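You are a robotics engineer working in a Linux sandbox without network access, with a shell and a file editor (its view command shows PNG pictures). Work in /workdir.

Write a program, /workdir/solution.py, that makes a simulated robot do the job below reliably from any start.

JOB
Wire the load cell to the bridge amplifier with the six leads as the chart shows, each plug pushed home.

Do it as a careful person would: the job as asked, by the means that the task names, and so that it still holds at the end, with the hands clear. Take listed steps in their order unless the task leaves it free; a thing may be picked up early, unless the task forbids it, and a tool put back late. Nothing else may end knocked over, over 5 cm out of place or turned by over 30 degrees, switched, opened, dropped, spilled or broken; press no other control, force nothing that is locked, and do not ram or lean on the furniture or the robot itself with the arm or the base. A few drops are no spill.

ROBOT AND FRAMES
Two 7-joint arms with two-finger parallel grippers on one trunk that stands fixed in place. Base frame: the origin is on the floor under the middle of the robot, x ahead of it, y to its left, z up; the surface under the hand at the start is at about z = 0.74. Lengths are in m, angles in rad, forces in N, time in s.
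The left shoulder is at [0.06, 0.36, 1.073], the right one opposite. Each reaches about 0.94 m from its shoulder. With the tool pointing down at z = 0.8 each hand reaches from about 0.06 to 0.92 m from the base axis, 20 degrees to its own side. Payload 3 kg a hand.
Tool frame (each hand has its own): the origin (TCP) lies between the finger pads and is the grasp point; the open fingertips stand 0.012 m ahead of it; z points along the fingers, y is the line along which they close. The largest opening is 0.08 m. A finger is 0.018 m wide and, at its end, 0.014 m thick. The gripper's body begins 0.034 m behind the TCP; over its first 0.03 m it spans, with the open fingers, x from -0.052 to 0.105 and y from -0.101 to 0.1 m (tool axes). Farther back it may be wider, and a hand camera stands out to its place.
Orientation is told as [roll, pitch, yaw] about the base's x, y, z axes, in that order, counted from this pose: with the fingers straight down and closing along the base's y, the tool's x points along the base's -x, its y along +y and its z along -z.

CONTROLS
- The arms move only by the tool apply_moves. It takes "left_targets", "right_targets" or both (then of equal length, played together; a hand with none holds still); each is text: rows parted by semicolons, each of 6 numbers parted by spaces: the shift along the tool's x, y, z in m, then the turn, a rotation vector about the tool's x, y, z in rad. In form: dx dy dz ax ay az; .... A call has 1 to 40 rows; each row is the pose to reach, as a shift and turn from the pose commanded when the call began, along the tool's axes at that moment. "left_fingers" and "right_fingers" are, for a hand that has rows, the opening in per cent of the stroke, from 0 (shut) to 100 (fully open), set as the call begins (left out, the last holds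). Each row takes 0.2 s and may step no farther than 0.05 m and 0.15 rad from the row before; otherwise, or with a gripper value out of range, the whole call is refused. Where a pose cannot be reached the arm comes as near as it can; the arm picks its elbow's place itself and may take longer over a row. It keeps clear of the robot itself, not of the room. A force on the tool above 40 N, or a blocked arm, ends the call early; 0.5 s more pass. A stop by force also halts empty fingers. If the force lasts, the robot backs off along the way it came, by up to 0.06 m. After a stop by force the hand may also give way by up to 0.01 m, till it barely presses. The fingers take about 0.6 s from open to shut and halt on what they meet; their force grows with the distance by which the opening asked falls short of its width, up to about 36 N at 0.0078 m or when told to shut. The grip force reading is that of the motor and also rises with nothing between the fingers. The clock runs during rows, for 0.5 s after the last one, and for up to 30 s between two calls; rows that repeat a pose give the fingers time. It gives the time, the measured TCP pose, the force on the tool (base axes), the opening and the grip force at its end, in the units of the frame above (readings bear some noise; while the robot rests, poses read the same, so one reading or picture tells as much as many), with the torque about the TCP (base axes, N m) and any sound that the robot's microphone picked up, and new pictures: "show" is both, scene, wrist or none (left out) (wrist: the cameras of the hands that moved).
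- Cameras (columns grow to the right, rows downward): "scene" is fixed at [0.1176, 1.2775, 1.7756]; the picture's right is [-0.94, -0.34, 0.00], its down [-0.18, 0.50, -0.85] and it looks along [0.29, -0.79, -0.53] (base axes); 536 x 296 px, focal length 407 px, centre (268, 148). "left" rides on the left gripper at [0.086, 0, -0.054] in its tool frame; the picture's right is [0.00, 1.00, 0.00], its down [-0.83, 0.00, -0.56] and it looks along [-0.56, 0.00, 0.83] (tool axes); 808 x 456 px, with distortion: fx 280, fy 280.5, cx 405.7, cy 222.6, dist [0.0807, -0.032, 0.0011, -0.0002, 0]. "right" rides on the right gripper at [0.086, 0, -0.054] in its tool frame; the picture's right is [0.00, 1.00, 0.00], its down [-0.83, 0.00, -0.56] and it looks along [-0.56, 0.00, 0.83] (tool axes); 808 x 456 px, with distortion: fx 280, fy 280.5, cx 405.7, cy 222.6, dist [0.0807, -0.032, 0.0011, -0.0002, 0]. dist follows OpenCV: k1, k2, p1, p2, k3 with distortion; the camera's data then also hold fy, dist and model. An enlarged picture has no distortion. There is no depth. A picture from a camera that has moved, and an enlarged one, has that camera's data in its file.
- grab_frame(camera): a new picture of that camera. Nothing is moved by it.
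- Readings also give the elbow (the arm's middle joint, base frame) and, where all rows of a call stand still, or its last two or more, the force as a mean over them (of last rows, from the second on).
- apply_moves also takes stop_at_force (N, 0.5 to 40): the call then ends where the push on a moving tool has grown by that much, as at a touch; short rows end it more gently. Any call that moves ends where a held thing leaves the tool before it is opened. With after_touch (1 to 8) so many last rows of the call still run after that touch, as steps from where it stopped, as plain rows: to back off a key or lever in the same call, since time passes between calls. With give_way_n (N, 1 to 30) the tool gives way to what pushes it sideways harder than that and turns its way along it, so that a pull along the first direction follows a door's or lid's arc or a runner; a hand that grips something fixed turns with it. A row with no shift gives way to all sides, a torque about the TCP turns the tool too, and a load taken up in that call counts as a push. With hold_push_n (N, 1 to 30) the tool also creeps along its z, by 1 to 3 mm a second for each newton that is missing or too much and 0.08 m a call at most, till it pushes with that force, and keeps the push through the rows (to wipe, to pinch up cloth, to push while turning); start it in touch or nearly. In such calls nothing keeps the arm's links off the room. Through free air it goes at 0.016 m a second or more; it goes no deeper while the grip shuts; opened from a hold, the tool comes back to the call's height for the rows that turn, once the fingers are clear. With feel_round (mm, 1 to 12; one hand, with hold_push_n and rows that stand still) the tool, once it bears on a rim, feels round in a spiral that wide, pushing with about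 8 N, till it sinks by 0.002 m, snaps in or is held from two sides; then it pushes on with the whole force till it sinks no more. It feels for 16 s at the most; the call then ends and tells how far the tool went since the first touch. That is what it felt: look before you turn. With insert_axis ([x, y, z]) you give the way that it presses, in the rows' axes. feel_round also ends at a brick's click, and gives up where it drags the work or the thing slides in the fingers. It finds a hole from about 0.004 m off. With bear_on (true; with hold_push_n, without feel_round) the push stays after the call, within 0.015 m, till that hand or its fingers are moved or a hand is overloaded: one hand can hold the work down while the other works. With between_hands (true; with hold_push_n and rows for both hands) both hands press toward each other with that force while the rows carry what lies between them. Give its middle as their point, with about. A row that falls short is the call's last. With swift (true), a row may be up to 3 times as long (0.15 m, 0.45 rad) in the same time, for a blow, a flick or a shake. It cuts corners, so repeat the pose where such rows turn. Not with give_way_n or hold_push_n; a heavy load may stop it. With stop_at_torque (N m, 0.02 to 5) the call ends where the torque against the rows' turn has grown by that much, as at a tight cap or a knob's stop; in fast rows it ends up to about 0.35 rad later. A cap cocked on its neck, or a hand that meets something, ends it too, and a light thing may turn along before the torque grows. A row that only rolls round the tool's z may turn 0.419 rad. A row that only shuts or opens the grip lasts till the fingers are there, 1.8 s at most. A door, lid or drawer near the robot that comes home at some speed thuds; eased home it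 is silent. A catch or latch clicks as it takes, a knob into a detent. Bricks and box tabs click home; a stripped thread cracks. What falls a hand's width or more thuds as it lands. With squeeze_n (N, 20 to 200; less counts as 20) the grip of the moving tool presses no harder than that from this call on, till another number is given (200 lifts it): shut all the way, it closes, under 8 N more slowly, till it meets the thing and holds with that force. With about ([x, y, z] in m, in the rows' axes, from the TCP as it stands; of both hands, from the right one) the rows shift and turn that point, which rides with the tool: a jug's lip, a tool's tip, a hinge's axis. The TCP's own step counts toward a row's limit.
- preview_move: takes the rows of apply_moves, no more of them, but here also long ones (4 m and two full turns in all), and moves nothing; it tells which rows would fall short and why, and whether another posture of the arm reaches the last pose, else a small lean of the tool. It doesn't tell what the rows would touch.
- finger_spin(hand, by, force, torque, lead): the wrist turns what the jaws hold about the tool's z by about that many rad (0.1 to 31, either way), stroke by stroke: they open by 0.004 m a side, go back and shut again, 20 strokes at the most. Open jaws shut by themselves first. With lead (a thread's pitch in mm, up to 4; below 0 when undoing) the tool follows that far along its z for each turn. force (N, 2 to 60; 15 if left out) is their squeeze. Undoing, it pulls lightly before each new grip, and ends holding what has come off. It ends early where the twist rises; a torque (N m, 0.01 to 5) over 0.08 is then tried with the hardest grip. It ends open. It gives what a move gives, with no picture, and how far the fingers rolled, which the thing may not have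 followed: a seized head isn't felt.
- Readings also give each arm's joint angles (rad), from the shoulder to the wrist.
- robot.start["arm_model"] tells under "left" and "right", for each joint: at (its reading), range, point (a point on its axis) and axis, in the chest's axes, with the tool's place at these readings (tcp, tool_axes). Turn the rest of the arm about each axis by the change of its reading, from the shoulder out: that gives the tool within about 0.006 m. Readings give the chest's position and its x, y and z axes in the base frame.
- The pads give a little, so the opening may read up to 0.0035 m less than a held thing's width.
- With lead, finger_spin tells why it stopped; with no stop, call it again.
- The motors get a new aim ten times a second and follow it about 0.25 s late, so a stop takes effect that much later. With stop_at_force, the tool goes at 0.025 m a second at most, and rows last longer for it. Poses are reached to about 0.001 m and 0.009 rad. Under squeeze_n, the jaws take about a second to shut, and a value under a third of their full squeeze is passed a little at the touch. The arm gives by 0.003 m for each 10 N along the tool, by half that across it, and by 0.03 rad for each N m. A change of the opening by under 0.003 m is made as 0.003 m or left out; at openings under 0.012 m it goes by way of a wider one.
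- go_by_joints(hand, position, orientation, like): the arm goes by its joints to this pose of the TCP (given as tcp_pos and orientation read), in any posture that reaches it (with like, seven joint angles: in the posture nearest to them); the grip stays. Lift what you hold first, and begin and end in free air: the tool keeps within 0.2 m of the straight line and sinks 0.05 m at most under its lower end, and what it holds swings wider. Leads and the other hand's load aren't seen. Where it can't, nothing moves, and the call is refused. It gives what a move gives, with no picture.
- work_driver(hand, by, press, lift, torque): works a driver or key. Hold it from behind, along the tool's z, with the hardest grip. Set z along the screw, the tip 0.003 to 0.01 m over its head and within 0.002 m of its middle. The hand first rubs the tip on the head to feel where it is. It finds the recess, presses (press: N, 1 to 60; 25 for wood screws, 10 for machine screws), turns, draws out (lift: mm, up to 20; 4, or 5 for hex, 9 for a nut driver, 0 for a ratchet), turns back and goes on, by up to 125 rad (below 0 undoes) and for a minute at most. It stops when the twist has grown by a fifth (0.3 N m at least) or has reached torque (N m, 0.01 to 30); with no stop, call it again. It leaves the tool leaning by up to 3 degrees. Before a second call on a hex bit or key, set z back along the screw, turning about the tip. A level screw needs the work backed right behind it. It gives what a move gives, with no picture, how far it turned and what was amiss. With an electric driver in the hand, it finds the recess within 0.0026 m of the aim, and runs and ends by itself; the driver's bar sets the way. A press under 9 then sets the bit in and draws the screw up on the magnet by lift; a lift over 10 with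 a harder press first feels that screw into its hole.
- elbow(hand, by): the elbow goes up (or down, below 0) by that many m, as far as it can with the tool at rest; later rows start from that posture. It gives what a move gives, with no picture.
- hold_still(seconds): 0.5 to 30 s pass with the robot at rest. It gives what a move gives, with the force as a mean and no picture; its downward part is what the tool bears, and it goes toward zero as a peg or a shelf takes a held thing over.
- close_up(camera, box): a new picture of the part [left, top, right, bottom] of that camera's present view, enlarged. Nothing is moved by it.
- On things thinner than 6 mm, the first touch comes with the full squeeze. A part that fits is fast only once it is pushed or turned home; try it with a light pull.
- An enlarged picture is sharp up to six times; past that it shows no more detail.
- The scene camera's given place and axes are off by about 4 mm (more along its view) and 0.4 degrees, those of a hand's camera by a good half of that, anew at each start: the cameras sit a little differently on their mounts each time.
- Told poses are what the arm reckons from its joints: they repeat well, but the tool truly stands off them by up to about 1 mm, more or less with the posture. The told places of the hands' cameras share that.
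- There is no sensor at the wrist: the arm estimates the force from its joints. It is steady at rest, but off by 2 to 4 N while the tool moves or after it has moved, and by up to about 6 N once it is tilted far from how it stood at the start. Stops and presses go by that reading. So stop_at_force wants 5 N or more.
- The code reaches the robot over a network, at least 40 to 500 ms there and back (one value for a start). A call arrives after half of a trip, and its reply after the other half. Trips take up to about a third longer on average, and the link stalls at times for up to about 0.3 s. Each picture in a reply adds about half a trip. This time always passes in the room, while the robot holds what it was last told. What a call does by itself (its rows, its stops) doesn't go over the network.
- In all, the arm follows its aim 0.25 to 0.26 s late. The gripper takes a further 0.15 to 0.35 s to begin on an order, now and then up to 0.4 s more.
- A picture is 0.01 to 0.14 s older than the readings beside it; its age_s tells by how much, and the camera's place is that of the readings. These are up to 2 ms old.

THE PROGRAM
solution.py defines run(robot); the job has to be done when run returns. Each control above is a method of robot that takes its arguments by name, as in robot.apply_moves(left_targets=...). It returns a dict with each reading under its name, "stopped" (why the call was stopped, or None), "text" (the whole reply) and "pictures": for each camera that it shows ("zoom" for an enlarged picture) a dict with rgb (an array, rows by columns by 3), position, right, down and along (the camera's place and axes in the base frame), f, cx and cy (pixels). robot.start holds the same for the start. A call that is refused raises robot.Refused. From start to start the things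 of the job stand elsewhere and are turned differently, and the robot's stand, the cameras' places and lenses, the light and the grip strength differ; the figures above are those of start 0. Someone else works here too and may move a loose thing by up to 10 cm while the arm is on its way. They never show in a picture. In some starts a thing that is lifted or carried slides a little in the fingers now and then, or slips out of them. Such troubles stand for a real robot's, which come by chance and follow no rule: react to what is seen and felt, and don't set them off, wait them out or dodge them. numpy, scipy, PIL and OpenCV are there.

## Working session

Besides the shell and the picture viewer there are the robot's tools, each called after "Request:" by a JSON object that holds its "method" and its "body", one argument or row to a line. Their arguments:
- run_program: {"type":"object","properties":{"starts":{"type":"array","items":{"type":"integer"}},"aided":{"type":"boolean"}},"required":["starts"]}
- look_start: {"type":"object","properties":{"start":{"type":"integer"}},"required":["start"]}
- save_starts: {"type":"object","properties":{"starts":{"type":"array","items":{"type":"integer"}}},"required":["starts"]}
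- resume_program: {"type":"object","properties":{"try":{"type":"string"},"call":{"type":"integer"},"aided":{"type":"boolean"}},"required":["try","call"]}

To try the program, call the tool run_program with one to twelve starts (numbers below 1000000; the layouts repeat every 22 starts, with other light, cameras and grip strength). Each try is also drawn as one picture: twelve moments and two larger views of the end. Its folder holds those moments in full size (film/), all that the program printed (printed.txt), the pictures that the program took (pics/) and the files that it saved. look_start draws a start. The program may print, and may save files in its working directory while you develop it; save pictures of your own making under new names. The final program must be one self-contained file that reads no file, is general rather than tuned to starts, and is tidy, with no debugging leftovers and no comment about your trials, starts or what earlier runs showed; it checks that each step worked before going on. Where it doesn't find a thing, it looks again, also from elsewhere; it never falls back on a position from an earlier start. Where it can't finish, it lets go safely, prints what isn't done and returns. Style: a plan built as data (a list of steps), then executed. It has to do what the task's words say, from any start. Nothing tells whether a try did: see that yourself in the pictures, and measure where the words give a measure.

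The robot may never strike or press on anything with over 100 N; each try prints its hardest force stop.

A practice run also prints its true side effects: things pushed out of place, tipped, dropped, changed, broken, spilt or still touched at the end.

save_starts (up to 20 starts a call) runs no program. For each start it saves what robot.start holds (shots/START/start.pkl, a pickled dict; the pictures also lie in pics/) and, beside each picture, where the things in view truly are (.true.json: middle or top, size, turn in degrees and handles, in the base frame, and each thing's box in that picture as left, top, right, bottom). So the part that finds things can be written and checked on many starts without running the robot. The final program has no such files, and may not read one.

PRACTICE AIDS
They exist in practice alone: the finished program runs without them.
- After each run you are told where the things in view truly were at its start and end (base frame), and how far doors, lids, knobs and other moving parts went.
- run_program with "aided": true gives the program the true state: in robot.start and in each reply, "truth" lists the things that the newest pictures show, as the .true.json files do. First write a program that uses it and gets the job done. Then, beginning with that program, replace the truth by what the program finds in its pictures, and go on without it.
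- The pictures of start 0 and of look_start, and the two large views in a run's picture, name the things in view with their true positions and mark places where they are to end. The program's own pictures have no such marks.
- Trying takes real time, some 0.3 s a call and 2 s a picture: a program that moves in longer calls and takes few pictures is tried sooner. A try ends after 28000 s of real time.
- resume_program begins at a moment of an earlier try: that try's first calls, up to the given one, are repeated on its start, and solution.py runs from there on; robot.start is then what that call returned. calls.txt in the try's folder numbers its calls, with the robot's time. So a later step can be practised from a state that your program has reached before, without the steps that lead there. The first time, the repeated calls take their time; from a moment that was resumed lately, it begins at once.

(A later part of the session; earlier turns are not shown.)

```bash
cd /workdir && cat src/40_leads.py src/50_hands.py
```

```text
# ---------------------------------------------------------------- leads on the bench

# Brightness, red over green and blue over green of each lead, as logarithms of its ratio to the mat.
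TINTS = {"red": (-0.45, 1.1, 0.0), "blue": (-0.5, -0.3, 0.58), "green": (-0.45, -0.6, -0.43),
         "white": (0.45, 0.13, 0.06), "yellow": (-0.2, 0.3, -1.05), "black": (-1.0, 0.11, 0.05)}


@dataclass
class Plug:
    """A plug lying on the bench: the middle of its body and the heading of its pin."""
    colour: str
    centre: np.ndarray
    yaw: float
    score: float

    def at(self, ahead):
        return self.centre + ahead * heading(self.yaw)


def distinct(plugs):
    """The plugs from the plainest on, without those that were found twice."""
    kept = []
    for plug in sorted(plugs, key=lambda plug: -plug.score):
        if all(min(np.linalg.norm(plug.centre - other.at(d)) for d in (-0.02, -0.01, 0, 0.01)) > 0.009 for other in kept):
            kept.append(plug)
    return kept


def colour_shares(rgb, mat):
    """For each lead, how much of its colour (0 to 1) the pixels have."""
    ratio = np.log(rgb + 4) - np.log(mat + 4)
    weight = np.array([0.5, 1.0, 1.0], np.float32)
    tint = np.stack([ratio.mean(-1), ratio[..., 0] - ratio[..., 1], ratio[..., 2] - ratio[..., 1]], -1) * weight
    known = np.array(list(TINTS.values()), np.float32) * weight
    length = np.linalg.norm(known, axis=1)
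    along = tint @ (known.T / length)
    across = np.sqrt(((tint ** 2).sum(-1, keepdims=True) - along ** 2).clip(0))
    share = np.where((along == along.max(-1, keepdims=True)) & (across < 0.7 * along + 0.05), along / length, 0)
    shares = dict(zip(TINTS, np.moveaxis(share, -1, 0)))
    shares["black"] = (shares["black"] - 0.25) / 0.65
    return {colour: np.ascontiguousarray(share.clip(0, 1), np.float32) for colour, share in shares.items()}


def wider_than(mask, cells):
    disc = cv2.getStructuringElement(cv2.MORPH_ELLIPSE, (cells, cells))
    return cv2.morphologyEx(mask.astype(np.uint8), cv2.MORPH_OPEN, disc) > 0


class Plan:
    """A picture redrawn as a plan of a part of the bench, split into the colours of the leads."""

    def __init__(self, picture, centre, reach, step):
        self.eye, self.step = picture.position, step
        self.origin = np.asarray(centre[:2]) - reach
        counts = np.round(np.broadcast_to(2 * np.asarray(reach) / step, 2)).astype(int)
        x, y = (self.origin[i] + step * np.arange(counts[i]) for i in (0, 1))
        self.grid = np.stack(np.broadcast_arrays(x[:, None], y[None, :], BENCH + PLUG_RADIUS), -1)
        self.rgb = picture.sample(self.grid)
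        self.seen = picture.sample(self.grid, (1 - picture.hidden).astype(np.float32)) > 0.99
        self.slant = np.linalg.norm(self.grid[..., :2] - self.eye[:2], axis=-1) / (self.eye[2] - BENCH)
        self.seen &= self.slant < 1.6
        mat, bulky = self.background()
        self.seen &= ~bulky
        self.shares = {colour: share * self.seen for colour, share in colour_shares(self.rgb, mat).items()}

    def background(self):
        """The colour that the bare mat has all over the plan, and where things bulkier than a lead cover it."""
        stride = max(1, round(0.003 / self.step))
        size = self.rgb.shape[1::-1]
        coarse = cv2.resize(self.rgb, None, fx=1 / stride, fy=1 / stride, interpolation=cv2.INTER_AREA)
        seen = cv2.resize(self.seen.astype(np.float32), coarse.shape[1::-1], interpolation=cv2.INTER_AREA) > 0.99
        ratio = np.log(coarse + 4) - np.log(np.median(coarse[seen], axis=0) + 4 if seen.any() else 1)
        bare = seen & (np.ptp(ratio, axis=-1) < 0.09) & (abs(ratio.mean(-1)) < 0.7)
        nearest = ndimage.distance_transform_edt(~bare, return_distances=False, return_indices=True)
        smooth = cv2.medianBlur(coarse[tuple(nearest)].astype(np.uint8), 15).astype(np.float32)
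        bulky = ndimage.binary_propagation(wider_than(~bare, 13), mask=wider_than(~bare, 7))
        return cv2.resize(smooth, size), cv2.resize(bulky.astype(np.uint8), size) > 0

    def sample(self, layer, points):
        cells = (np.asarray(points)[..., :2] - self.origin) / self.step
        return ndimage.map_coordinates(layer, np.moveaxis(cells, -1, 0), order=1, output=np.float32)

    def outline_score(self, colour, poses):
        """How well the outline of a plug's body fits the colour at each pose (x, y, yaw)."""
        poses = np.atleast_2d(poses)
        ahead = np.stack([np.cos(poses[:, 2]), np.sin(poses[:, 2])], -1)[:, None]
        aside = ahead[..., ::-1] * [-1, 1]
        lean = (poses[:, None, :2] - self.eye[:2]) / (self.eye[2] - BENCH - PLUG_RADIUS)
        lean_ahead, lean_aside = ((lean * axis).sum(-1, keepdims=True) for axis in (ahead, aside))
        stretch = np.hypot(1, lean_aside)
        flank = PLUG_RADIUS * (stretch * aside + lean_ahead * lean_aside / stretch * ahead)
        run = np.linspace(-0.4, 0.4, 9)[:, None] * BODY * ahead
        arc = np.linspace(-0.8, 0.8, 4)[:, None]
        cap = BODY / 2 * ahead + PLUG_RADIUS * (np.sin(arc) * aside + np.cos(arc) * np.sign(lean_ahead) * lean)
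        edge = np.concatenate([run + flank, run - flank, cap, -cap[:, [0, 3, 0, 3]]], 1) + poses[:, None, :2]
        out = np.concatenate([np.repeat(way, n, 1) for way, n in ((aside, 9), (-aside, 9), (ahead, 4), (-ahead, 4))], 1)
        gaps = np.array([0.6, 1.3])[:, None, None, None] * (0.001 + self.step)
        contrast = self.sample(self.shares[colour], edge - gaps * out) - self.sample(self.shares[colour], edge + gaps * out)
        contrast = contrast.mean(0)
        sides = np.stack([contrast[:, :9].mean(1), contrast[:, 9:18].mean(1)])
        return 0.35 * sides.min(0) + 0.35 * sides.mean(0) + 0.3 * contrast[:, 18:].mean(1)

    def best_outline(self, colour, poses):
        nudges = np.stack(np.meshgrid(*[[-1, 0, 1]] * 3), -1).reshape(-1, 3) * [0.001, 0.001, 0.06]
        for scale in (1, 1, 0.5, 0.5, 0.25, 0.25, 0.12):
            scores = self.outline_score(colour, poses)
            x, y, yaw = poses[scores.argmax()]
            poses = np.array([x, y, yaw]) + scale * nudges
        return Plug(colour, np.array([x, y, BENCH + PLUG_RADIUS]) + 0.0005 * heading(yaw), wrap(yaw), scores.max())

    def tail(self, colour, centre, yaw):
        """How plainly a sleeve and a cord leave the body towards `yaw`."""
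        run = np.linspace(0.004, 0.034, 16)[:, None, None]
        bend = np.linspace(-12, 12, 25)[:, None] * run ** 2
        points = centre + (BODY / 2 + run) * heading(yaw) + bend * heading(yaw + np.pi / 2)
        return self.sample(self.shares[colour], points).mean(0).max()

    def plugs(self, colour):
        """The plugs of this colour that the plan shows, the plainest first."""
        size = round(0.010 / self.step) | 1
        around = np.stack(np.meshgrid(np.linspace(-0.009, 0.009, 7), [-0.002, 0, 0.002],
                                      np.arange(0, 2 * np.pi, rad(10))), -1).reshape(-1, 3)
        ahead, aside, yaw = around.T
        around = np.stack([ahead * np.cos(yaw) - aside * np.sin(yaw), ahead * np.sin(yaw) + aside * np.cos(yaw), yaw], -1)
        found = []
        for row, column in peaks(cv2.blur(self.shares[colour], (size, size)), 0.4, 2 * size + 1)[:40]:
            plug = self.best_outline(colour, around + self.grid[row, column] * [1, 1, 0])
            before, behind = (self.tail(colour, plug.centre, plug.yaw + turn) for turn in (0, np.pi))
            if before > behind:
                plug = self.best_outline(colour, np.array([[*plug.at(d)[:2], plug.yaw + np.pi] for d in np.linspace(-0.005, 0.005, 11)]))
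            if plug.score > 0.25 and max(before, behind) > 0.15:
                found.append(plug)
        return distinct(found)


class Survey:
    """What several plans of the whole bench show together."""

    def __init__(self, plans):
        self.plans, self.grid, self.step, self.sample = plans, plans[0].grid, plans[0].step, plans[0].sample
        best = np.argmin([np.where(plan.seen, plan.slant, np.inf) for plan in plans], 0)
        self.seen = np.any([plan.seen for plan in plans], 0)
        self.shares = {colour: np.choose(best, [plan.shares[colour] for plan in plans]) for colour in COLOURS}

    def plugs(self, colour):
        return distinct([plug for plan in self.plans for plug in plan.plugs(colour)])

    def clutter(self, but=None):
        return np.max([share for colour, share in self.shares.items() if colour != but], 0)

    def cord(self, colour):
        """Points along a lead's cord, and the cord's heading at each."""
        share = cv2.GaussianBlur(self.shares[colour], (0, 0), 0.002 / self.step)
        dx, dy = np.gradient(share)
        (dxx, dxy), dyy = np.gradient(dx), np.gradient(dy, axis=1)
        cells = np.argwhere((share > 0.15) & (share > 0.93 * cv2.dilate(share, np.ones((3, 3), np.uint8))))
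        _, picked = np.unique(cells // round(0.007 / self.step), axis=0, return_index=True)
        cells = tuple(cells[picked].T)
        return self.grid[cells], 0.5 * np.arctan2(2 * dxy[cells], dxx[cells] - dyy[cells])


def along_cord(start, points):
    """The way from `start` to each point by short hops between points."""
    chain = np.r_[[start], points]
    hops = np.linalg.norm(chain[:, None] - chain[None], axis=-1)
    return shortest_path(np.where(hops < 0.022, hops, 0), indices=0)[1:]


# ---------------------------------------------------------------- the robot

SIDE = {"left": 1, "right": -1}
OTHER = {"left": "right", "right": "left"}


class Setback(Exception):
    """A step did not work out, and may be tried again."""


def pose(place, yaw=0.0, tilt=0.0, roll=0.0):
    return np.array([*place, yaw, tilt, roll], float)


def shifted(start, shift):
    return start + np.r_[shift, 0, 0, 0]


def camera_pose(place, yaw, tilt):
    """The tool's pose that brings its camera to a place."""
    return pose(place - attitude(yaw, tilt) @ CAMERA_MOUNT, yaw, tilt)


class Hands:
    """Moves and pictures. A pose is x, y, z, yaw, tilt and roll; the yaw counts the wrist's whole turn."""

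    def __init__(self, robot):
        self.robot, self.reply, self.heard = robot, robot.start, ""
        chest = np.array(robot.start["chest position"])
        self.shoulder = {hand: chest + robot.start["arm_model"][hand]["point"][0] for hand in HANDS}
        self.mount = {hand: mount_error(robot.start["pictures"][hand], self.opening(hand)) for hand in HANDS}

    def opening(self, hand):
        return self.reply[hand + "_grip_width"]

    def holds(self, hand):
        return 0.001 < self.opening(hand) < 0.014

    def twisted(self, hand):
        return abs(self.reply[hand + "_joint angles"][2]) > 0.7

    def force(self, hand):
        return np.array(self.reply[hand + "_wrist_force"])

    def bearing(self, hand, place):
        return np.arctan2(*(place[:2] - self.shoulder[hand][:2])[::-1])

    def pose(self, hand):
        place = np.array(self.reply[hand + "_tcp_pos"])
        tilt, roll, yaw = Rotation.from_euler("xyz", self.reply[hand + "_orientation"]).as_euler("yxz")
        wrist = self.bearing(hand, place) + SIDE[hand] * self.reply[hand + "_joint angles"][6]
        return pose(place, wrist + wrap(yaw - wrist), -tilt, roll)

    def unwound(self, hand, target):
        """The same pose with its yaw counted from the middle of the wrist's range."""
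        middle = self.bearing(hand, target) - SIDE[hand] * rad(45)
        return pose(target[:3], middle + wrap(target[3] - middle), *target[4:])

    def slack(self, hand, target):
        """How far the arm is from being stretched out at this pose."""
        axis = attitude(*target[3:])[:, 2]
        arm = target[:3] - 0.207 * axis - self.shoulder[hand]
        return 0.7194 - np.hypot(np.linalg.norm(np.cross(arm, axis)) - 0.088, arm @ axis)

    @staticmethod
    def rows(start, poses):
        axes = attitude(*start[3:])
        steps = [np.r_[(p[:3] - start[:3]) @ axes, Rotation.from_matrix(axes.T @ attitude(*p[3:])).as_rotvec()] for p in poses]
        return "; ".join(" ".join(f"{value:.5f}" for value in step) for step in steps)

    @staticmethod
    def path(start, waypoints, speed):
        poses = []
        for first, last in zip([start, *waypoints], waypoints):
            count = max(np.linalg.norm(last[:3] - first[:3]) / (0.2 * speed), np.linalg.norm(last[3:] - first[3:]) / 0.13, 1)
            poses.extend(np.linspace(first, last, int(np.ceil(count)) + 1)[1:])
        return poses

    def call(self, control, **arguments):
        self.reply = getattr(self.robot, control)(**arguments)
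        self.heard += "".join(line for line in self.reply["text"].splitlines() if line.startswith("heard"))

    def move_both(self, routes, speed=0.22, opening=None, **options):
        """Take each hand through its waypoints; tells whether nothing stopped them."""
        starts = {hand: self.pose(hand) for hand in routes}
        paths = {hand: self.path(starts[hand], route or [starts[hand]], speed) for hand, route in routes.items()}
        count = max(map(len, paths.values()))
        for first in range(0, count, 40):
            for hand, path in paths.items():
                poses = (path + [path[-1]] * (count - len(path)))[first:first + 40]
                options[hand + "_targets"] = self.rows(starts[hand], poses)
                starts[hand] = poses[-1]
                if opening is not None:
                    options[hand + "_fingers"] = 100 * opening / STROKE
            self.call("apply_moves", **options)
            if self.reply["stopped"]:
                return False
        return True

    def move(self, hand, *waypoints, **options):
        return self.move_both({hand: waypoints}, **options)

    def untwist(self, hand, place):
        """Go to a place, fingers down, in the posture that the arm began in."""
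        self.call("go_by_joints", hand=hand, position=place.tolist(), orientation=[0, 0, 0],
                  like=self.robot.start[hand + "_joint angles"])

    def picture(self, hand, around=None):
        """A picture by this hand's camera, enlarged to the points `around` if there are any."""
        if around is None:
            data = self.robot.grab_frame(camera=hand)["pictures"][hand]
        else:
            data = self.robot.close_up(camera=hand, box=self.frame(hand, around))["pictures"]["zoom"]
        place, axes = self.pose(hand)[:3], attitude(*self.pose(hand)[3:])
        picture = Picture({**data, "position": place + axes @ CAMERA_MOUNT}, self.mount[hand], axes)
        for side in (1, -1):
            finger = np.r_[corners([-0.01, -0.001, -0.006], [0.01, 0.016, 0.012]), corners([-0.012, 0, -0.04], [0.012, 0.028, -0.02])]
            picture.hide(place + (finger + [0, self.opening(hand) / 2, 0]) * [1, side, 1] @ axes.T)
        return picture

    def frame(self, hand, points):
        """The box round these points in the present view of a hand's camera."""
        place, axes = self.pose(hand)[:3], attitude(*self.pose(hand)[3:])
        right, down, along = CAMERA_AXES @ axes.T
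        view = Picture({**self.robot.start["pictures"][hand], "position": place + axes @ CAMERA_MOUNT,
                        "right": right, "down": down, "along": along})
        pixels = view.pixels(points)
        pixels = pixels[pixels[:, 0] > -9e3].clip(0, view.size - 1)
        return [int(value) for value in (*pixels.min(0), *pixels.max(0))]
```

```bash
cd /workdir && cat src/60_grips.py src/65_held.py
```

```text
# ---------------------------------------------------------------- where the hand can take hold

TILT = rad(30)              # leans the gripper's body away from the panels
GRIP_BEHIND = 0.009         # from the middle of a plug's body back to the tool's origin
GRIP_HEIGHT = 0.0101        # from a gripped plug's axis up to the tool's origin
TRAVEL = BENCH + 0.14       # height at which a hand clears the instruments
HOIST = BENCH + 0.52        # height at which a lead that is held by one plug hangs free
OVERHANG = 0.05             # how far a cord stands out from the fingers before it hangs down
RIGHTMOST = -0.47           # keeps a low hand away from the oven
PARKED = {hand: pose([0.52, 0.47 * SIDE[hand], 1.10]) for hand in HANDS}

# Where the tool touches an instrument to lean it (in the instrument's frame), and its yaw and tilt there.
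TIPPING_HOLDS = {("cell", 1): ((0.021, 0.012, 0.107), rad(10), rad(45)),
                 ("cell", -1): ((0.0765, 0.007, 0.113), rad(20), rad(33)),
                 ("amplifier", 1): ((-0.015, -0.015, 0.097), 0.0, rad(45))}


def cloud(low, high):
    axes = [np.linspace(a, b, int((b - a) / 0.012) + 2) for a, b in zip(low, high)]
    return np.stack(np.meshgrid(*axes), -1).reshape(-1, 3)


# Fingers, slide rail, body, connector, camera and flange of a hand, in its tool frame.
HAND = np.concatenate([cloud([-0.01, -0.04, -0.034], [0.01, 0.04, 0.0]), cloud([-0.02, -0.1, -0.05], [0.02, 0.1, -0.034]),
                       cloud([-0.03, -0.103, -0.12], [0.03, 0.103, -0.06]), cloud([-0.052, -0.016, -0.08], [-0.03, 0.016, -0.044]),
                       cloud([0.075, -0.016, -0.08], [0.105, 0.016, -0.046]), cloud([-0.052, -0.03, -0.12], [-0.03, 0.03, -0.09])])


@dataclass
class Grip:
    """A way to take hold of a lead. The plug that is meant lies `tail` along the cord, ahead unless `backward`."""
    hand: str
    pose: np.ndarray
    opening: float
    plug: Plug
    cost: float
    tail: float = 0.0
    backward: bool = False
    skew: float = 0.0


def lowest(tilt):
    """Height of the tool's origin with the fingertips just off the bench."""
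    return BENCH + 0.012 * np.cos(tilt) + 0.009 * abs(np.sin(tilt)) + 0.0012


def plug_pose(plug, backward=False, tilt=TILT, skew=0.0):
    place = plug.centre if backward else plug.at(-GRIP_BEHIND)
    return pose([*place[:2], lowest(tilt)], plug.yaw + np.pi * backward + skew, tilt)


def socket_pose(box, index, lie=np.zeros(4)):
    """The tool's pose with its plug home in a socket. `lie` is the plug's shift and pitch against a good grip."""
    axes = attitude(box.yaw, TILT - lie[3]) @ attitude(0, TILT).T
    middle = box.sockets()[index] - BODY / 2 * box.inward
    return pose(middle - axes @ (lie[:3] + [GRIP_BEHIND, 0, -GRIP_HEIGHT]), box.yaw, TILT - lie[3])


def tipping_poses(box, way):
    """Poses in which shut fingers come to an instrument, and lean it backward (1) or forward (-1) on two feet."""
    touch, yaw, tilt = TIPPING_HOLDS[box.name, way]
    pivot = np.array([BOX_DEPTH / 2 + way * 0.041, 0, 0])
    ahead = np.array([way, 0, 0])
    places = [touch - 0.007 * ahead, touch + 0.003 * ahead,
              pivot + Rotation.from_euler("y", way * rad(12)).apply(touch - pivot) + 0.004 * ahead]
    return [pose(box.world(place), box.yaw + yaw, tilt) for place in places]


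def finger_ground(target, inner, opening):
    """The patches of bench on which the fingers come down and close."""
    ahead, aside = np.meshgrid(np.linspace(-0.010, 0.011, 12), np.linspace(inner, opening / 2 + 0.016, 10))
    aside = np.array([aside, -aside])
    return target[:3] + ahead[..., None] * heading(target[3]) + aside[..., None] * heading(target[3] + np.pi / 2)


class Planner:
    """Chooses grips and free spots from a survey."""

    def __init__(self, hands, boxes, survey, bench, tried):
        self.hands, self.boxes, self.survey, self.bench, self.tried = hands, boxes, survey, bench, tried
        self.clutter = survey.clutter()
        self.off_boxes = np.min([box.distance(survey.grid) for box in boxes.values()], 0)
        behind = survey.grid[..., 0] > min(box.middle[0] for box in boxes.values()) + 0.05
        self.off_others = ndimage.distance_transform_edt(bench | ~behind | (self.off_boxes < 0.04)) * survey.step

    def room(self, target):
        """The least gap between a hand at this pose and the things that stand on the bench."""
        points = target[:3] + HAND @ attitude(*target[3:]).T
        inside = points.clip(self.survey.grid[0, 0], self.survey.grid[-2, -2])
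        return min(self.survey.sample(self.off_others, inside).min() - 0.008, *(box.distance(points).min() for box in self.boxes.values()))

    def strain(self, hand, target):
        """From 0 for an easy pose of the arm to 1 and more for one that it cannot be trusted to reach."""
        twist = abs(wrap(target[3] - self.hands.bearing(hand, target) + SIDE[hand] * rad(45)))
        slack = self.hands.slack(hand, target)
        wrist = target[:3] - 0.1 * attitude(*target[3:])[:, 2]
        apart = np.linalg.norm((wrist - PARKED[OTHER[hand]][:3])[:2])
        return max((0.09 - slack) / 0.08, (slack - 0.38) / 0.06, (twist - rad(115)) / rad(40), (0.30 - apart) / 0.05, 0)

    def litter(self, layer, target, inner, opening):
        """The share of the fingers' ground that is covered; what lies at its outer edge is only nudged aside."""
        covered = self.survey.sample(layer, finger_ground(target, inner, opening)) > 0.35
        return np.average(covered.mean((0, 2)), weights=[1] * 7 + [0.6, 0.3, 0.15])

    def girth(self, colour, target, opening):
        """How much of a lead's colour lies between the open fingers, as a width."""
        ahead, aside = np.meshgrid(np.linspace(-0.011, 0.011, 8), np.linspace(-1, 1, 21) * (opening / 2 + 0.002))
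        between = target[:3] + ahead[..., None] * heading(target[3]) + aside[..., None] * heading(target[3] + np.pi / 2)
        return self.survey.sample(self.survey.shares[colour], between).mean() * np.ptp(aside)

    def grips(self, target, opening, plug, cost, **kind):
        if self.room(target) < 0.005:
            return []
        cost += 1.5 * sum(grip.plug.colour == plug.colour and np.linalg.norm((grip.pose - target)[:2]) < 0.012 for grip in self.tried)
        return [Grip(hand, self.hands.unwound(hand, target), opening, plug, cost + self.strain(hand, target), **kind)
                for hand in HANDS if self.strain(hand, target) < 1]

    def plug_grips(self, plug, backward=False):
        grips = []
        for tilt in (0.0, rad(25)) if backward else (TILT,):
            for skew, opening in ((0, 0.018), (rad(20), 0.025), (rad(-20), 0.025)):
                target = plug_pose(plug, backward, tilt, skew)
                cost = 30 * self.litter(self.clutter, target, opening / 2, opening) + backward + 2 * abs(skew)
                grips += self.grips(target, opening, plug, cost + 25 * max(0.5 - plug.score, 0), backward=backward, skew=skew)
        return grips

    def cord_grips(self, plug):
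        points, yaws = self.survey.cord(plug.colour)
        tails = along_cord(plug.centre, points)
        others, grips = self.survey.clutter(but=plug.colour), []
        strand = np.percentile([self.girth(plug.colour, pose(point, yaw), 0.016) for point, yaw in zip(points, yaws)] or [1], 30)
        for point, yaw, tail in zip(points, yaws, tails):
            if not 0.04 < tail < 0.33:
                continue
            nearer = points[np.where(np.linalg.norm(points - point, axis=1) < 0.022, tails, np.inf).argmin()]
            yaw += np.pi * ((nearer - point) @ heading(yaw) < 0)
            for skew, opening in ((0, 0.016), (rad(35), 0.028), (rad(-35), 0.028)):
                for backward in (False, True):
                    target = pose([*point[:2], lowest(rad(10))], yaw + skew + np.pi * backward, rad(10))
                    litter = self.litter(others, target, 0, opening) + self.litter(self.clutter, target, opening / 2, opening)
                    doubled = max(self.girth(plug.colour, target, opening) * np.cos(skew) / strand - 1.3, 0)
                    grips += self.grips(target, opening, plug, 1.5 + 30 * litter + 8 * doubled + 5 * tail + abs(skew) / 2,
                                        tail=tail, backward=backward)
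        return grips

    def any_grips(self, plug):
        return self.plug_grips(plug) + self.plug_grips(plug, backward=True) + self.cord_grips(plug)

    def curl(self, plug, other):
        """To which side of a plug (1 is left) the bend in its cord brings the lead's other plug."""
        points, _ = self.survey.cord(plug.colour)
        halfway = points[abs(along_cord(plug.centre, points) - 0.235) < 0.015]
        bend = halfway.mean(0) if len(halfway) else plug.at(-0.22)
        return 1 if np.cross(plug.centre - bend, other.centre - bend)[2] > 0 else -1

    def pinning(self, plugs):
        """Name of the instrument under which the cord between these two plugs vanishes, or None."""
        points, _ = self.survey.cord(plugs[0].colour)
        traced = np.isfinite([along_cord(plug.centre, points) for plug in plugs])
        gaps = {name: box.distance(points[traced.any(0)]).min(initial=1) for name, box in self.boxes.items()}
        name = min(gaps, key=gaps.get)
        return name if gaps[name] < 0.03 and not traced.all(0).any() else None

    def drawing_out(self, grip, other, box):
        """The pose to which a pinned lead is drawn along the bench, so that it lies stretched from its other plug."""
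        start = shifted(grip.pose, 0.02 * UP)
        best = unit(heading(other.yaw) - box.inward)
        ends = [other.centre + 0.42 * heading(yaw) for yaw in np.arange(0, 2 * np.pi, rad(3))]
        ends = [end for end in ends if end[0] > 0.36 and abs(end[1]) < 0.5]
        space = self.survey.sample(self.space(other.colour), np.array(ends)).clip(0, 0.05)
        for index in np.argsort(-space - 0.2 * (ends - other.centre) @ best):
            end = pose([*ends[index][:2], start[2]], *start[3:])
            if self.passable(grip.hand, np.linspace(start, end, 9)[2:]):
                return start, end
        raise Setback(f"there is no room to draw out the {other.colour} lead")

    def space(self, colour):
        """How far each place of the bench is from anything but this lead."""
        return ndimage.distance_transform_edt(self.bench & (cv2.blur(self.survey.clutter(but=colour), (3, 3)) < 0.25)) * self.survey.step

    def landings(self, colour, side, near, anchor=None):
        """Bare places where a plug of this lead may be laid, the best first.

        The plug points ahead or to the `side` to which its cord curls. The cord is to reach `anchor` without crossing it.
        """
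        space = self.space(colour)
        spots = self.survey.grid[::8, ::8].reshape(-1, 3)
        base = (-0.02 * np.linalg.norm(spots - near, axis=1) - (0.14 - self.survey.sample(self.off_boxes, spots)).clip(0)
                - (0.42 - spots[:, 0]).clip(0) - (spots[:, 0] - 0.68).clip(0) - 0.15 * (abs(spots[:, 1]) - 0.2).clip(0))
        found = []
        for yaw in side * rad([75, 40, 0]):
            score = base + np.min([self.survey.sample(space, spots + d * heading(yaw)) for d in (-0.015, 0.015)], 0).clip(0, 0.06)
            if anchor is not None:
                run = (anchor - spots + 0.1 * heading(yaw)) * [1, 1, 0]
                length = np.linalg.norm(run, axis=1)
                beside = 0.1 * side * np.cross(run, heading(yaw))[:, 2] / length
                score -= (length - 0.27).clip(0) + 0.5 * (0.06 - beside).clip(0)
            found += [Plug(colour, spots[i], yaw, score[i]) for i in np.argsort(-score)[:150]]
        return sorted(found, key=lambda plug: -plug.score)

    def passable(self, hand, poses):
        return all(self.strain(hand, target) < 1 and (target[2] > TRAVEL or self.room(target) > 0.01) for target in poses)

    def laying_out(self, grip, side, anchor):
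        """Poses that let the free plug of a lead, held by its other plug, touch down and tip over on a bare place."""
        for plug in self.landings(grip.plug.colour, side, grip.plug.centre, anchor):
            over = pose([*(plug.at(0.04) + OVERHANG * heading(0))[:2], HOIST], 0, TILT)
            poses = [over, shifted(over, -0.13 * heading(plug.yaw) - 0.15 * UP)]
            if self.passable(grip.hand, poses):
                log("landing", plug)
                return poses
        raise Setback(f"there is no room to lay out the {grip.plug.colour} lead")

    def laying_down(self, grip, side, anchor):
        """Poses that lay the plug that a grip is meant for on a bare place, and end on the bench."""
        overhang = min(grip.tail, OVERHANG)
        for plug in self.landings(grip.plug.colour, side, grip.plug.centre, anchor):
            for outward in plug.yaw + (rad([90, -90]) if grip.tail > 0.14 else np.zeros(1)):
                place = plug.at(0.03 * (grip.tail > 0.08)) - overhang * heading(outward)
                over = self.hands.unwound(grip.hand, pose([*place[:2], BENCH + grip.tail + 0.04],
                                                          outward + np.pi * grip.backward, grip.pose[4]))
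                down = shifted(over, (overhang - grip.tail) * heading(plug.yaw) + (lowest(over[4]) + 0.002 - over[2]) * UP)
                if self.passable(grip.hand, [over, down]):
                    log("landing", plug)
                    return over, down
        raise Setback(f"there is no room to lay down the {grip.plug.colour} lead")


# ---------------------------------------------------------------- a plug between the fingers

# In the tool frame, y towards the viewer: the outer face of the near fingertip, and the edges of the two dark pads.
FINGERTIP = 0.001 * np.array([(x, 19.3, z) for x, z in ((-8.9, -5), (-8.9, 9.3), (-6, 12), (6, 12), (8.9, 9.3), (8.9, -5))])
PAD_EDGES = 0.001 * np.array([((9, 14.6, -5.6), (9, 14.6, 8)), ((9, -14.6, -5.6), (9, -14.6, 0)),
                              ((9, -14.6, -5.6), (7, -14.6, -5.6)), ((7, -14.6, -5.6), (5, -14.6, -5.6))])

# Places along a plug's pin, body, sleeve and cord, and the radius at each.
PROFILE = 0.001 * np.r_[np.linspace((17.5, 1.85), (26, 1.85), 7), np.linspace((-13.5, 6), (13.5, 6), 16),
                        np.linspace((-15.7, 3.8), (-22.5, 2.7), 7), [(-24.5, 1.8), (-26, 1.8)]]


def outline_contrast(picture, points, normals, shifts):
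    """How plainly the picture has edges along an outline, for each of its shifts."""
    moved = points + shifts[:, None]
    inner, outer = (np.log(picture.sample(moved + gap * normals) + 12) for gap in (-0.0003, 0.0003))
    contrast = np.tanh(np.linalg.norm(inner - outer, axis=-1) / 0.3)
    return np.where(picture.sample(moved, picture.hidden) > 0, 0.45, contrast).mean(1)


def spread(first, second, reaches, step):
    """Shifts on a grid along two directions."""
    a, b = np.meshgrid(*(np.arange(-reach, reach + step / 2, step) for reach in reaches))
    return a.reshape(-1, 1) * first + b.reshape(-1, 1) * second


def tie_to_fingers(picture, tool):
    """Shift a picture of the other hand till that hand's fingers are where its arm has them; hide the near one."""
    axes = attitude(*tool[3:])
    sight = picture.position - tool[:3]
    axes = axes * [1, np.sign(sight @ axes[:, 1]), 1]
    first, last = (tool[:3] + np.r_[ends, PAD_EDGES[:, i]] @ axes.T for i, ends in enumerate((FINGERTIP[:-1], FINGERTIP[1:])))
    normals = np.tile([unit(np.cross(run, sight)) for run in last - first], (6, 1))
    shifts = spread(axes[:, 0], axes[:, 2], (0.004, 0.004), 0.00015)
    scores = outline_contrast(picture, np.linspace(first, last, 8)[1:-1].reshape(-1, 3), normals, shifts)
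    picture.position = picture.position - shifts[np.argmax(scores - ((shifts / 0.015) ** 2).sum(1))]
    finger = np.r_[FINGERTIP, FINGERTIP - [0, 0, 0.02]] * [1.07, 1, 1.05]
    picture.hide(tool[:3] + np.r_[finger, finger - [0, 0.014, 0]] @ axes.T)


def plug_outline(middle, axis, eye):
    """Points and outward normals along the outline of a plug that is seen from the side and a little behind."""
    across = unit(np.cross(axis, middle - eye))
    flanks = np.array([across, -across])[:, None]
    turn = np.linspace(0.7, np.pi - 0.7, 8)[:, None]
    ends = [middle + along * axis + radius * (np.cos(turn) * across + np.sin(turn) * bulge)
            for along, radius, bulge in ((0.0146, 0.0055, np.cross(axis, across)), (0.0263, 0.00185, axis))]
    points = np.concatenate([*(middle + PROFILE[:, :1] * axis + PROFILE[:, 1:] * flanks), *ends])
    return points, np.concatenate([*np.repeat(flanks, len(PROFILE), 1), *[0.5 * np.cos(turn) * across + axis] * 2])


def held_plug(picture, tool):
    """How a plug lies in the fingers, seen from the side: its shift and pitch against a good grip, and how plainly."""
    picture.rgb = cv2.GaussianBlur(picture.rgb, (0, 0), 1.2)
    tie_to_fingers(picture, tool)
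    ahead, _, up = level = attitude(0, TILT) @ attitude(*tool[3:]).T
    middle = tool[:3] + GRIP_BEHIND * ahead - GRIP_HEIGHT * up
    best = (0, np.zeros(3), 0.0)
    for pitches, reaches, step in ((np.arange(-30, 30.1, 1.2), (0.008, 0.004), 0.0004), (np.arange(-1.5, 1.6, 0.25), (0.0008, 0.0006), 0.0001)):
        shifts = best[1] + spread(ahead, up, reaches, step)
        for pitch in best[2] + rad(pitches):
            outline = plug_outline(middle, np.cos(pitch) * ahead + np.sin(pitch) * up, picture.position)
            scores = outline_contrast(picture, *outline, shifts)
            if scores.max() > best[0]:
                best = scores.max(), shifts[scores.argmax()], pitch
    return np.r_[level @ best[1], best[2]], best[0]
```

```bash
cd /workdir && cat src/68_plugging.py; cat devtail.py mk.sh devres.py
```

```text
# ---------------------------------------------------------------- pushing a plug home

PUSH = 8.5                                      # less than it takes to shift the amplifier
TWIST = rad([6, 11, 6, 0, -6, -11, -6, 0])
ROOMY_TILT = rad(36)                            # keeps the gripper's body wholly in front of a panel


class Plugging:
    """One plug's way into its socket.

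    Pushed straight, a plug goes so stiffly that the light amplifier would slide off. So it is twisted to and fro
    about its pin under a gentle push, while the hand gives way sideways.
    """

    def __init__(self, hands, hand, box, index):
        self.hands, self.hand, self.box, self.index = hands, hand, box, index
        self.socket = box.sockets()[index]
        self.axes = np.array([box.inward, box.leftward, UP])
        self.snaps, self.unloaded = hands.heard.count("snap"), hands.force(hand)

    @property
    def pose(self):
        return self.hands.pose(self.hand)

    @property
    def snapped(self):
        return self.hands.heard.count("snap") > self.snaps

    @property
    def push(self):
        return self.axes @ (self.unloaded - self.hands.force(self.hand))

    def move(self, *waypoints, **options):
        if not self.hands.move(self.hand, *waypoints, **options):
            raise Setback("a move was stopped: " + self.hands.reply["stopped"])

    def settle(self, target):
        """Close in on a pose, against the friction in the joints."""
        for share in (1, 0.7):
            self.move(self.pose + share * (target - self.pose), speed=0.006)
        self.unloaded = self.hands.force(self.hand)

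    def twisting(self, step):
        """Poses that make a step (inward, leftward, up) while they roll the plug to and fro."""
        start, poses = self.pose, []
        for share, angle in zip(np.linspace(0.3, 1, len(TWIST)), TWIST):
            place = self.socket + Rotation.from_rotvec(angle * self.box.inward).apply(start[:3] - self.socket)
            poses.append(pose(place + share * np.dot(step, self.axes), start[3], start[4], start[5] + angle))
        return poses

    def cramped(self, poses):
        return min(self.box.distance(p[:3] + 0.002 * self.box.inward + HAND @ attitude(*p[3:]).T).min() for p in poses) < 0.0005

    def feed(self, home):
        """Work the plug on towards `home`; tells whether it is far enough in to be let go."""
        trace = []
        for _ in range(22):
            (gap, _, low), (push, aside, _) = self.axes @ (home - self.pose)[:3], self.push
            trace.append(f"{gap*1000:.1f}:{push:.0f}")
            if self.snapped or gap < -0.005 or gap > PIN - 0.003 and push > 7:
                break
            advance = np.clip(0.0005 * (PUSH + 1 - push), -0.001, 0.002)
            poses = self.twisting([advance, -0.0002 * aside * (push > 4), 0.6 * (low + 0.0003)])
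            if self.cramped(poses):
                log("  push", *trace, "CRAMPED")
                return gap < 0.007
            self.move(*poses if gap < PIN - 0.003 else poses[-1:])
        log("  push", *trace, "SNAP" if self.snapped else "NO", self.push.round(1), low)
        return self.snapped

    def enter(self, home):
        """Bring the pin into the hole and feed it; tells whether it is far enough in to be let go."""
        inward = self.box.inward
        self.move(shifted(home, 0.02 * UP - (PIN + 0.008) * inward), shifted(home, -(PIN + 0.007) * inward), speed=0.05)
        self.settle(shifted(home, -(PIN + 0.004) * inward))
        self.move(shifted(home, (0.002 - PIN) * inward), speed=0.012)
        return self.feed(home)

    def take_anew(self):
        """Grip a plug that stands in the socket and feed it; tells whether there was one."""
        home = socket_pose(self.box, self.index) + pose([0, 0, 0], tilt=ROOMY_TILT - TILT)
        grip = shifted(home, -0.004 * self.box.inward - 0.001 * UP)
        self.move(opening=0.018)
        self.move(shifted(grip, (self.pose - grip)[2] / 2 * UP), grip, speed=0.02)
        self.settle(grip)
        self.move(opening=0)
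        found = self.hands.opening(self.hand) > 0.009
        if found:
            self.feed(home)
        return found

    def withdraw(self, home):
        """Work the pin out again, but rather leave it than drag the instrument along."""
        for _ in range(14):
            if (home - self.pose)[:3] @ self.box.inward > PIN + 0.002:
                return
            self.move(*self.twisting([-np.clip(0.0005 * (PUSH + self.push[0]), 0, 0.004), 0, 0]))
        self.move(opening=0.02)
        raise Setback("a plug sticks in its socket")




import time as _time, pickle as _pickle, builtins as _b
np.set_printoptions(precision=4, suppress=True, linewidth=200, legacy='1.25')
_T0=_time.time(); _S={'n':0,'t':0,'pics':0}; _F=open('log.txt','w'); _J=open('joints.txt','w')
_MAXSET=4
class _Abort(Exception): pass
def log(*a):
    _b.print(f"[{_S['n']} {_S['t']:.0f}s]",*[round(float(v),4) if isinstance(v,(float,np.floating)) else v for v in a],file=_F,flush=True)
def print(*a):
    log('PRINT',*a)
    if isinstance(a[0],Exception):
        _S.setdefault('set',[]).append(f"{_S['n']}:{str(a[0])[:60]}")
        if len(_S['set'])>=_MAXSET and not _S.get('loud'): raise _Abort()
    if _S.get('loud') or str(a[0]).startswith(('Not done','All ')): _b.print(f"[{_S['n']}]",*[str(v).replace(' lead to the ','>') for v in a])
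Plug.__repr__=lambda p:f"<{p.colour} {p.centre[0]:.3f},{p.centre[1]:.3f} {np.degrees(p.yaw):.0f}d s{p.score:.2f}>"
Grip.__repr__=lambda g:f"<{g.hand} {g.pose[0]:.3f},{g.pose[1]:.3f} {np.degrees(g.pose[3]):.0f}d/{np.degrees(g.pose[4]):.0f} cost {g.cost:.2f} tail {g.tail:.2f} {'back' if g.backward else ''}>"
class _Proxy:
    def __init__(s,r): s.r=r; s.start=r.start; s.Refused=r.Refused
    def __getattr__(s,k):
        f=getattr(s.r,k)
        def g(**kw):
            o=f(**kw); _S['n']+=1; _S['t']=o.get('time',_S['t']); _S['last']=o
            if 'left_elbow' in o: _b.print(_S['n'],*[f"{h} {o[h+'_tcp_pos']} {o[h+'_orientation']} e{o[h+'_elbow']} q{o[h+'_joint angles']} f{o[h+'_wrist_force']} w{o[h+'_grip_width']}" for h in HANDS],file=_J,flush=True)
            h=[l for l in o['text'].splitlines() if l.startswith('heard')]
            if o.get('stopped') or (h and 'snap' not in h[0]): log('   !',o.get('stopped'),h)
            return o
        return g
_picture=Hands.picture
def _pic(s,hand,around=None):
    p=_picture(s,hand,around); d=dict(p.__dict__); d['rgb']=cv2.imencode('.png',d['rgb'].astype('u1'))[1]; d['hidden']=cv2.imencode('.png',d['hidden'])[1]
    d.update(hand=hand,pose=s.pose(hand),opening=s.opening(hand),truth=_S['last'].get('truth'),boxes={k:dict(v.__dict__) for k,v in _S['job'].boxes.items()},seated=set(_S['job'].seated))
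    import sys; fr=sys._getframe(1)
    while fr.f_code.co_name in ('picture','<listcomp>','<dictcomp>'): fr=fr.f_back
    _pickle.dump(d,open(f"p{_S['n']:04d}_{fr.f_code.co_name}_{hand[0]}{'' if around is None else 'z'}.pk",'wb'))
    return p
Hands.picture=_pic
_init=Job.__init__
def _ji(s,r): _S['job']=s; _init(s,r)
Job.__init__=_ji
_run=run
def run(robot):
    try: _run(_Proxy(robot))
    except _Abort: _b.print('ABORT')
    finally:
        if 'job' in _S: j=_S['job'];_b.print(len(j.seated),'seated',j.hands.heard.count('snap'),j.hands.heard.count('pop'),_S.get('set'))
        log('real',_time.time()-_T0,'cpu',_time.process_time())
#!/bin/sh
# dev build: src + optional experiment + logging tail
cd /workdir; cat src/*.py $1 devtail.py > solution.py; python -m py_compile solution.py
def revive(robot,folder,call):
    """dev: rebuild the Job of an earlier try from its newest picture before that call"""
    import glob,pickle,json,re
    f=[g for g in sorted(glob.glob(f'/workdir/runs/{folder}/p0*.pk')+glob.glob(f'/workdir/runs/{folder}/p1*.pk')) if int(g.split('/')[-1][1:5])<=call+1][-1]
    d=pickle.load(open(f,'rb'))
    s0=pickle.load(open('/workdir/shots/0/start.pkl','rb'))
    pics={}
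    folder=sorted(glob.glob(f"/workdir/runs/*_{folder.split('_')[1]}/pics/000_left.json"))[-1].split('/')[-3]
    for h in HANDS:
        pics[h]=json.load(open(f'/workdir/runs/{folder}/pics/000_{h}.json'));pics[h]['rgb']=cv2.imread(f'/workdir/runs/{folder}/pics/000_{h}.png')[:,:,::-1]
    now=robot.start if 'left_tcp_pos' in robot.start else robot.hold_still(seconds=0.5)
    robot.start={**s0,'pictures':pics}
    _S['n']=call;_S['loud']=1
    job=Job(robot);job.hands.reply=now
    job.boxes={k:Box(**v) for k,v in d['boxes'].items()};job.seated=set(d['seated'])
    return job
```

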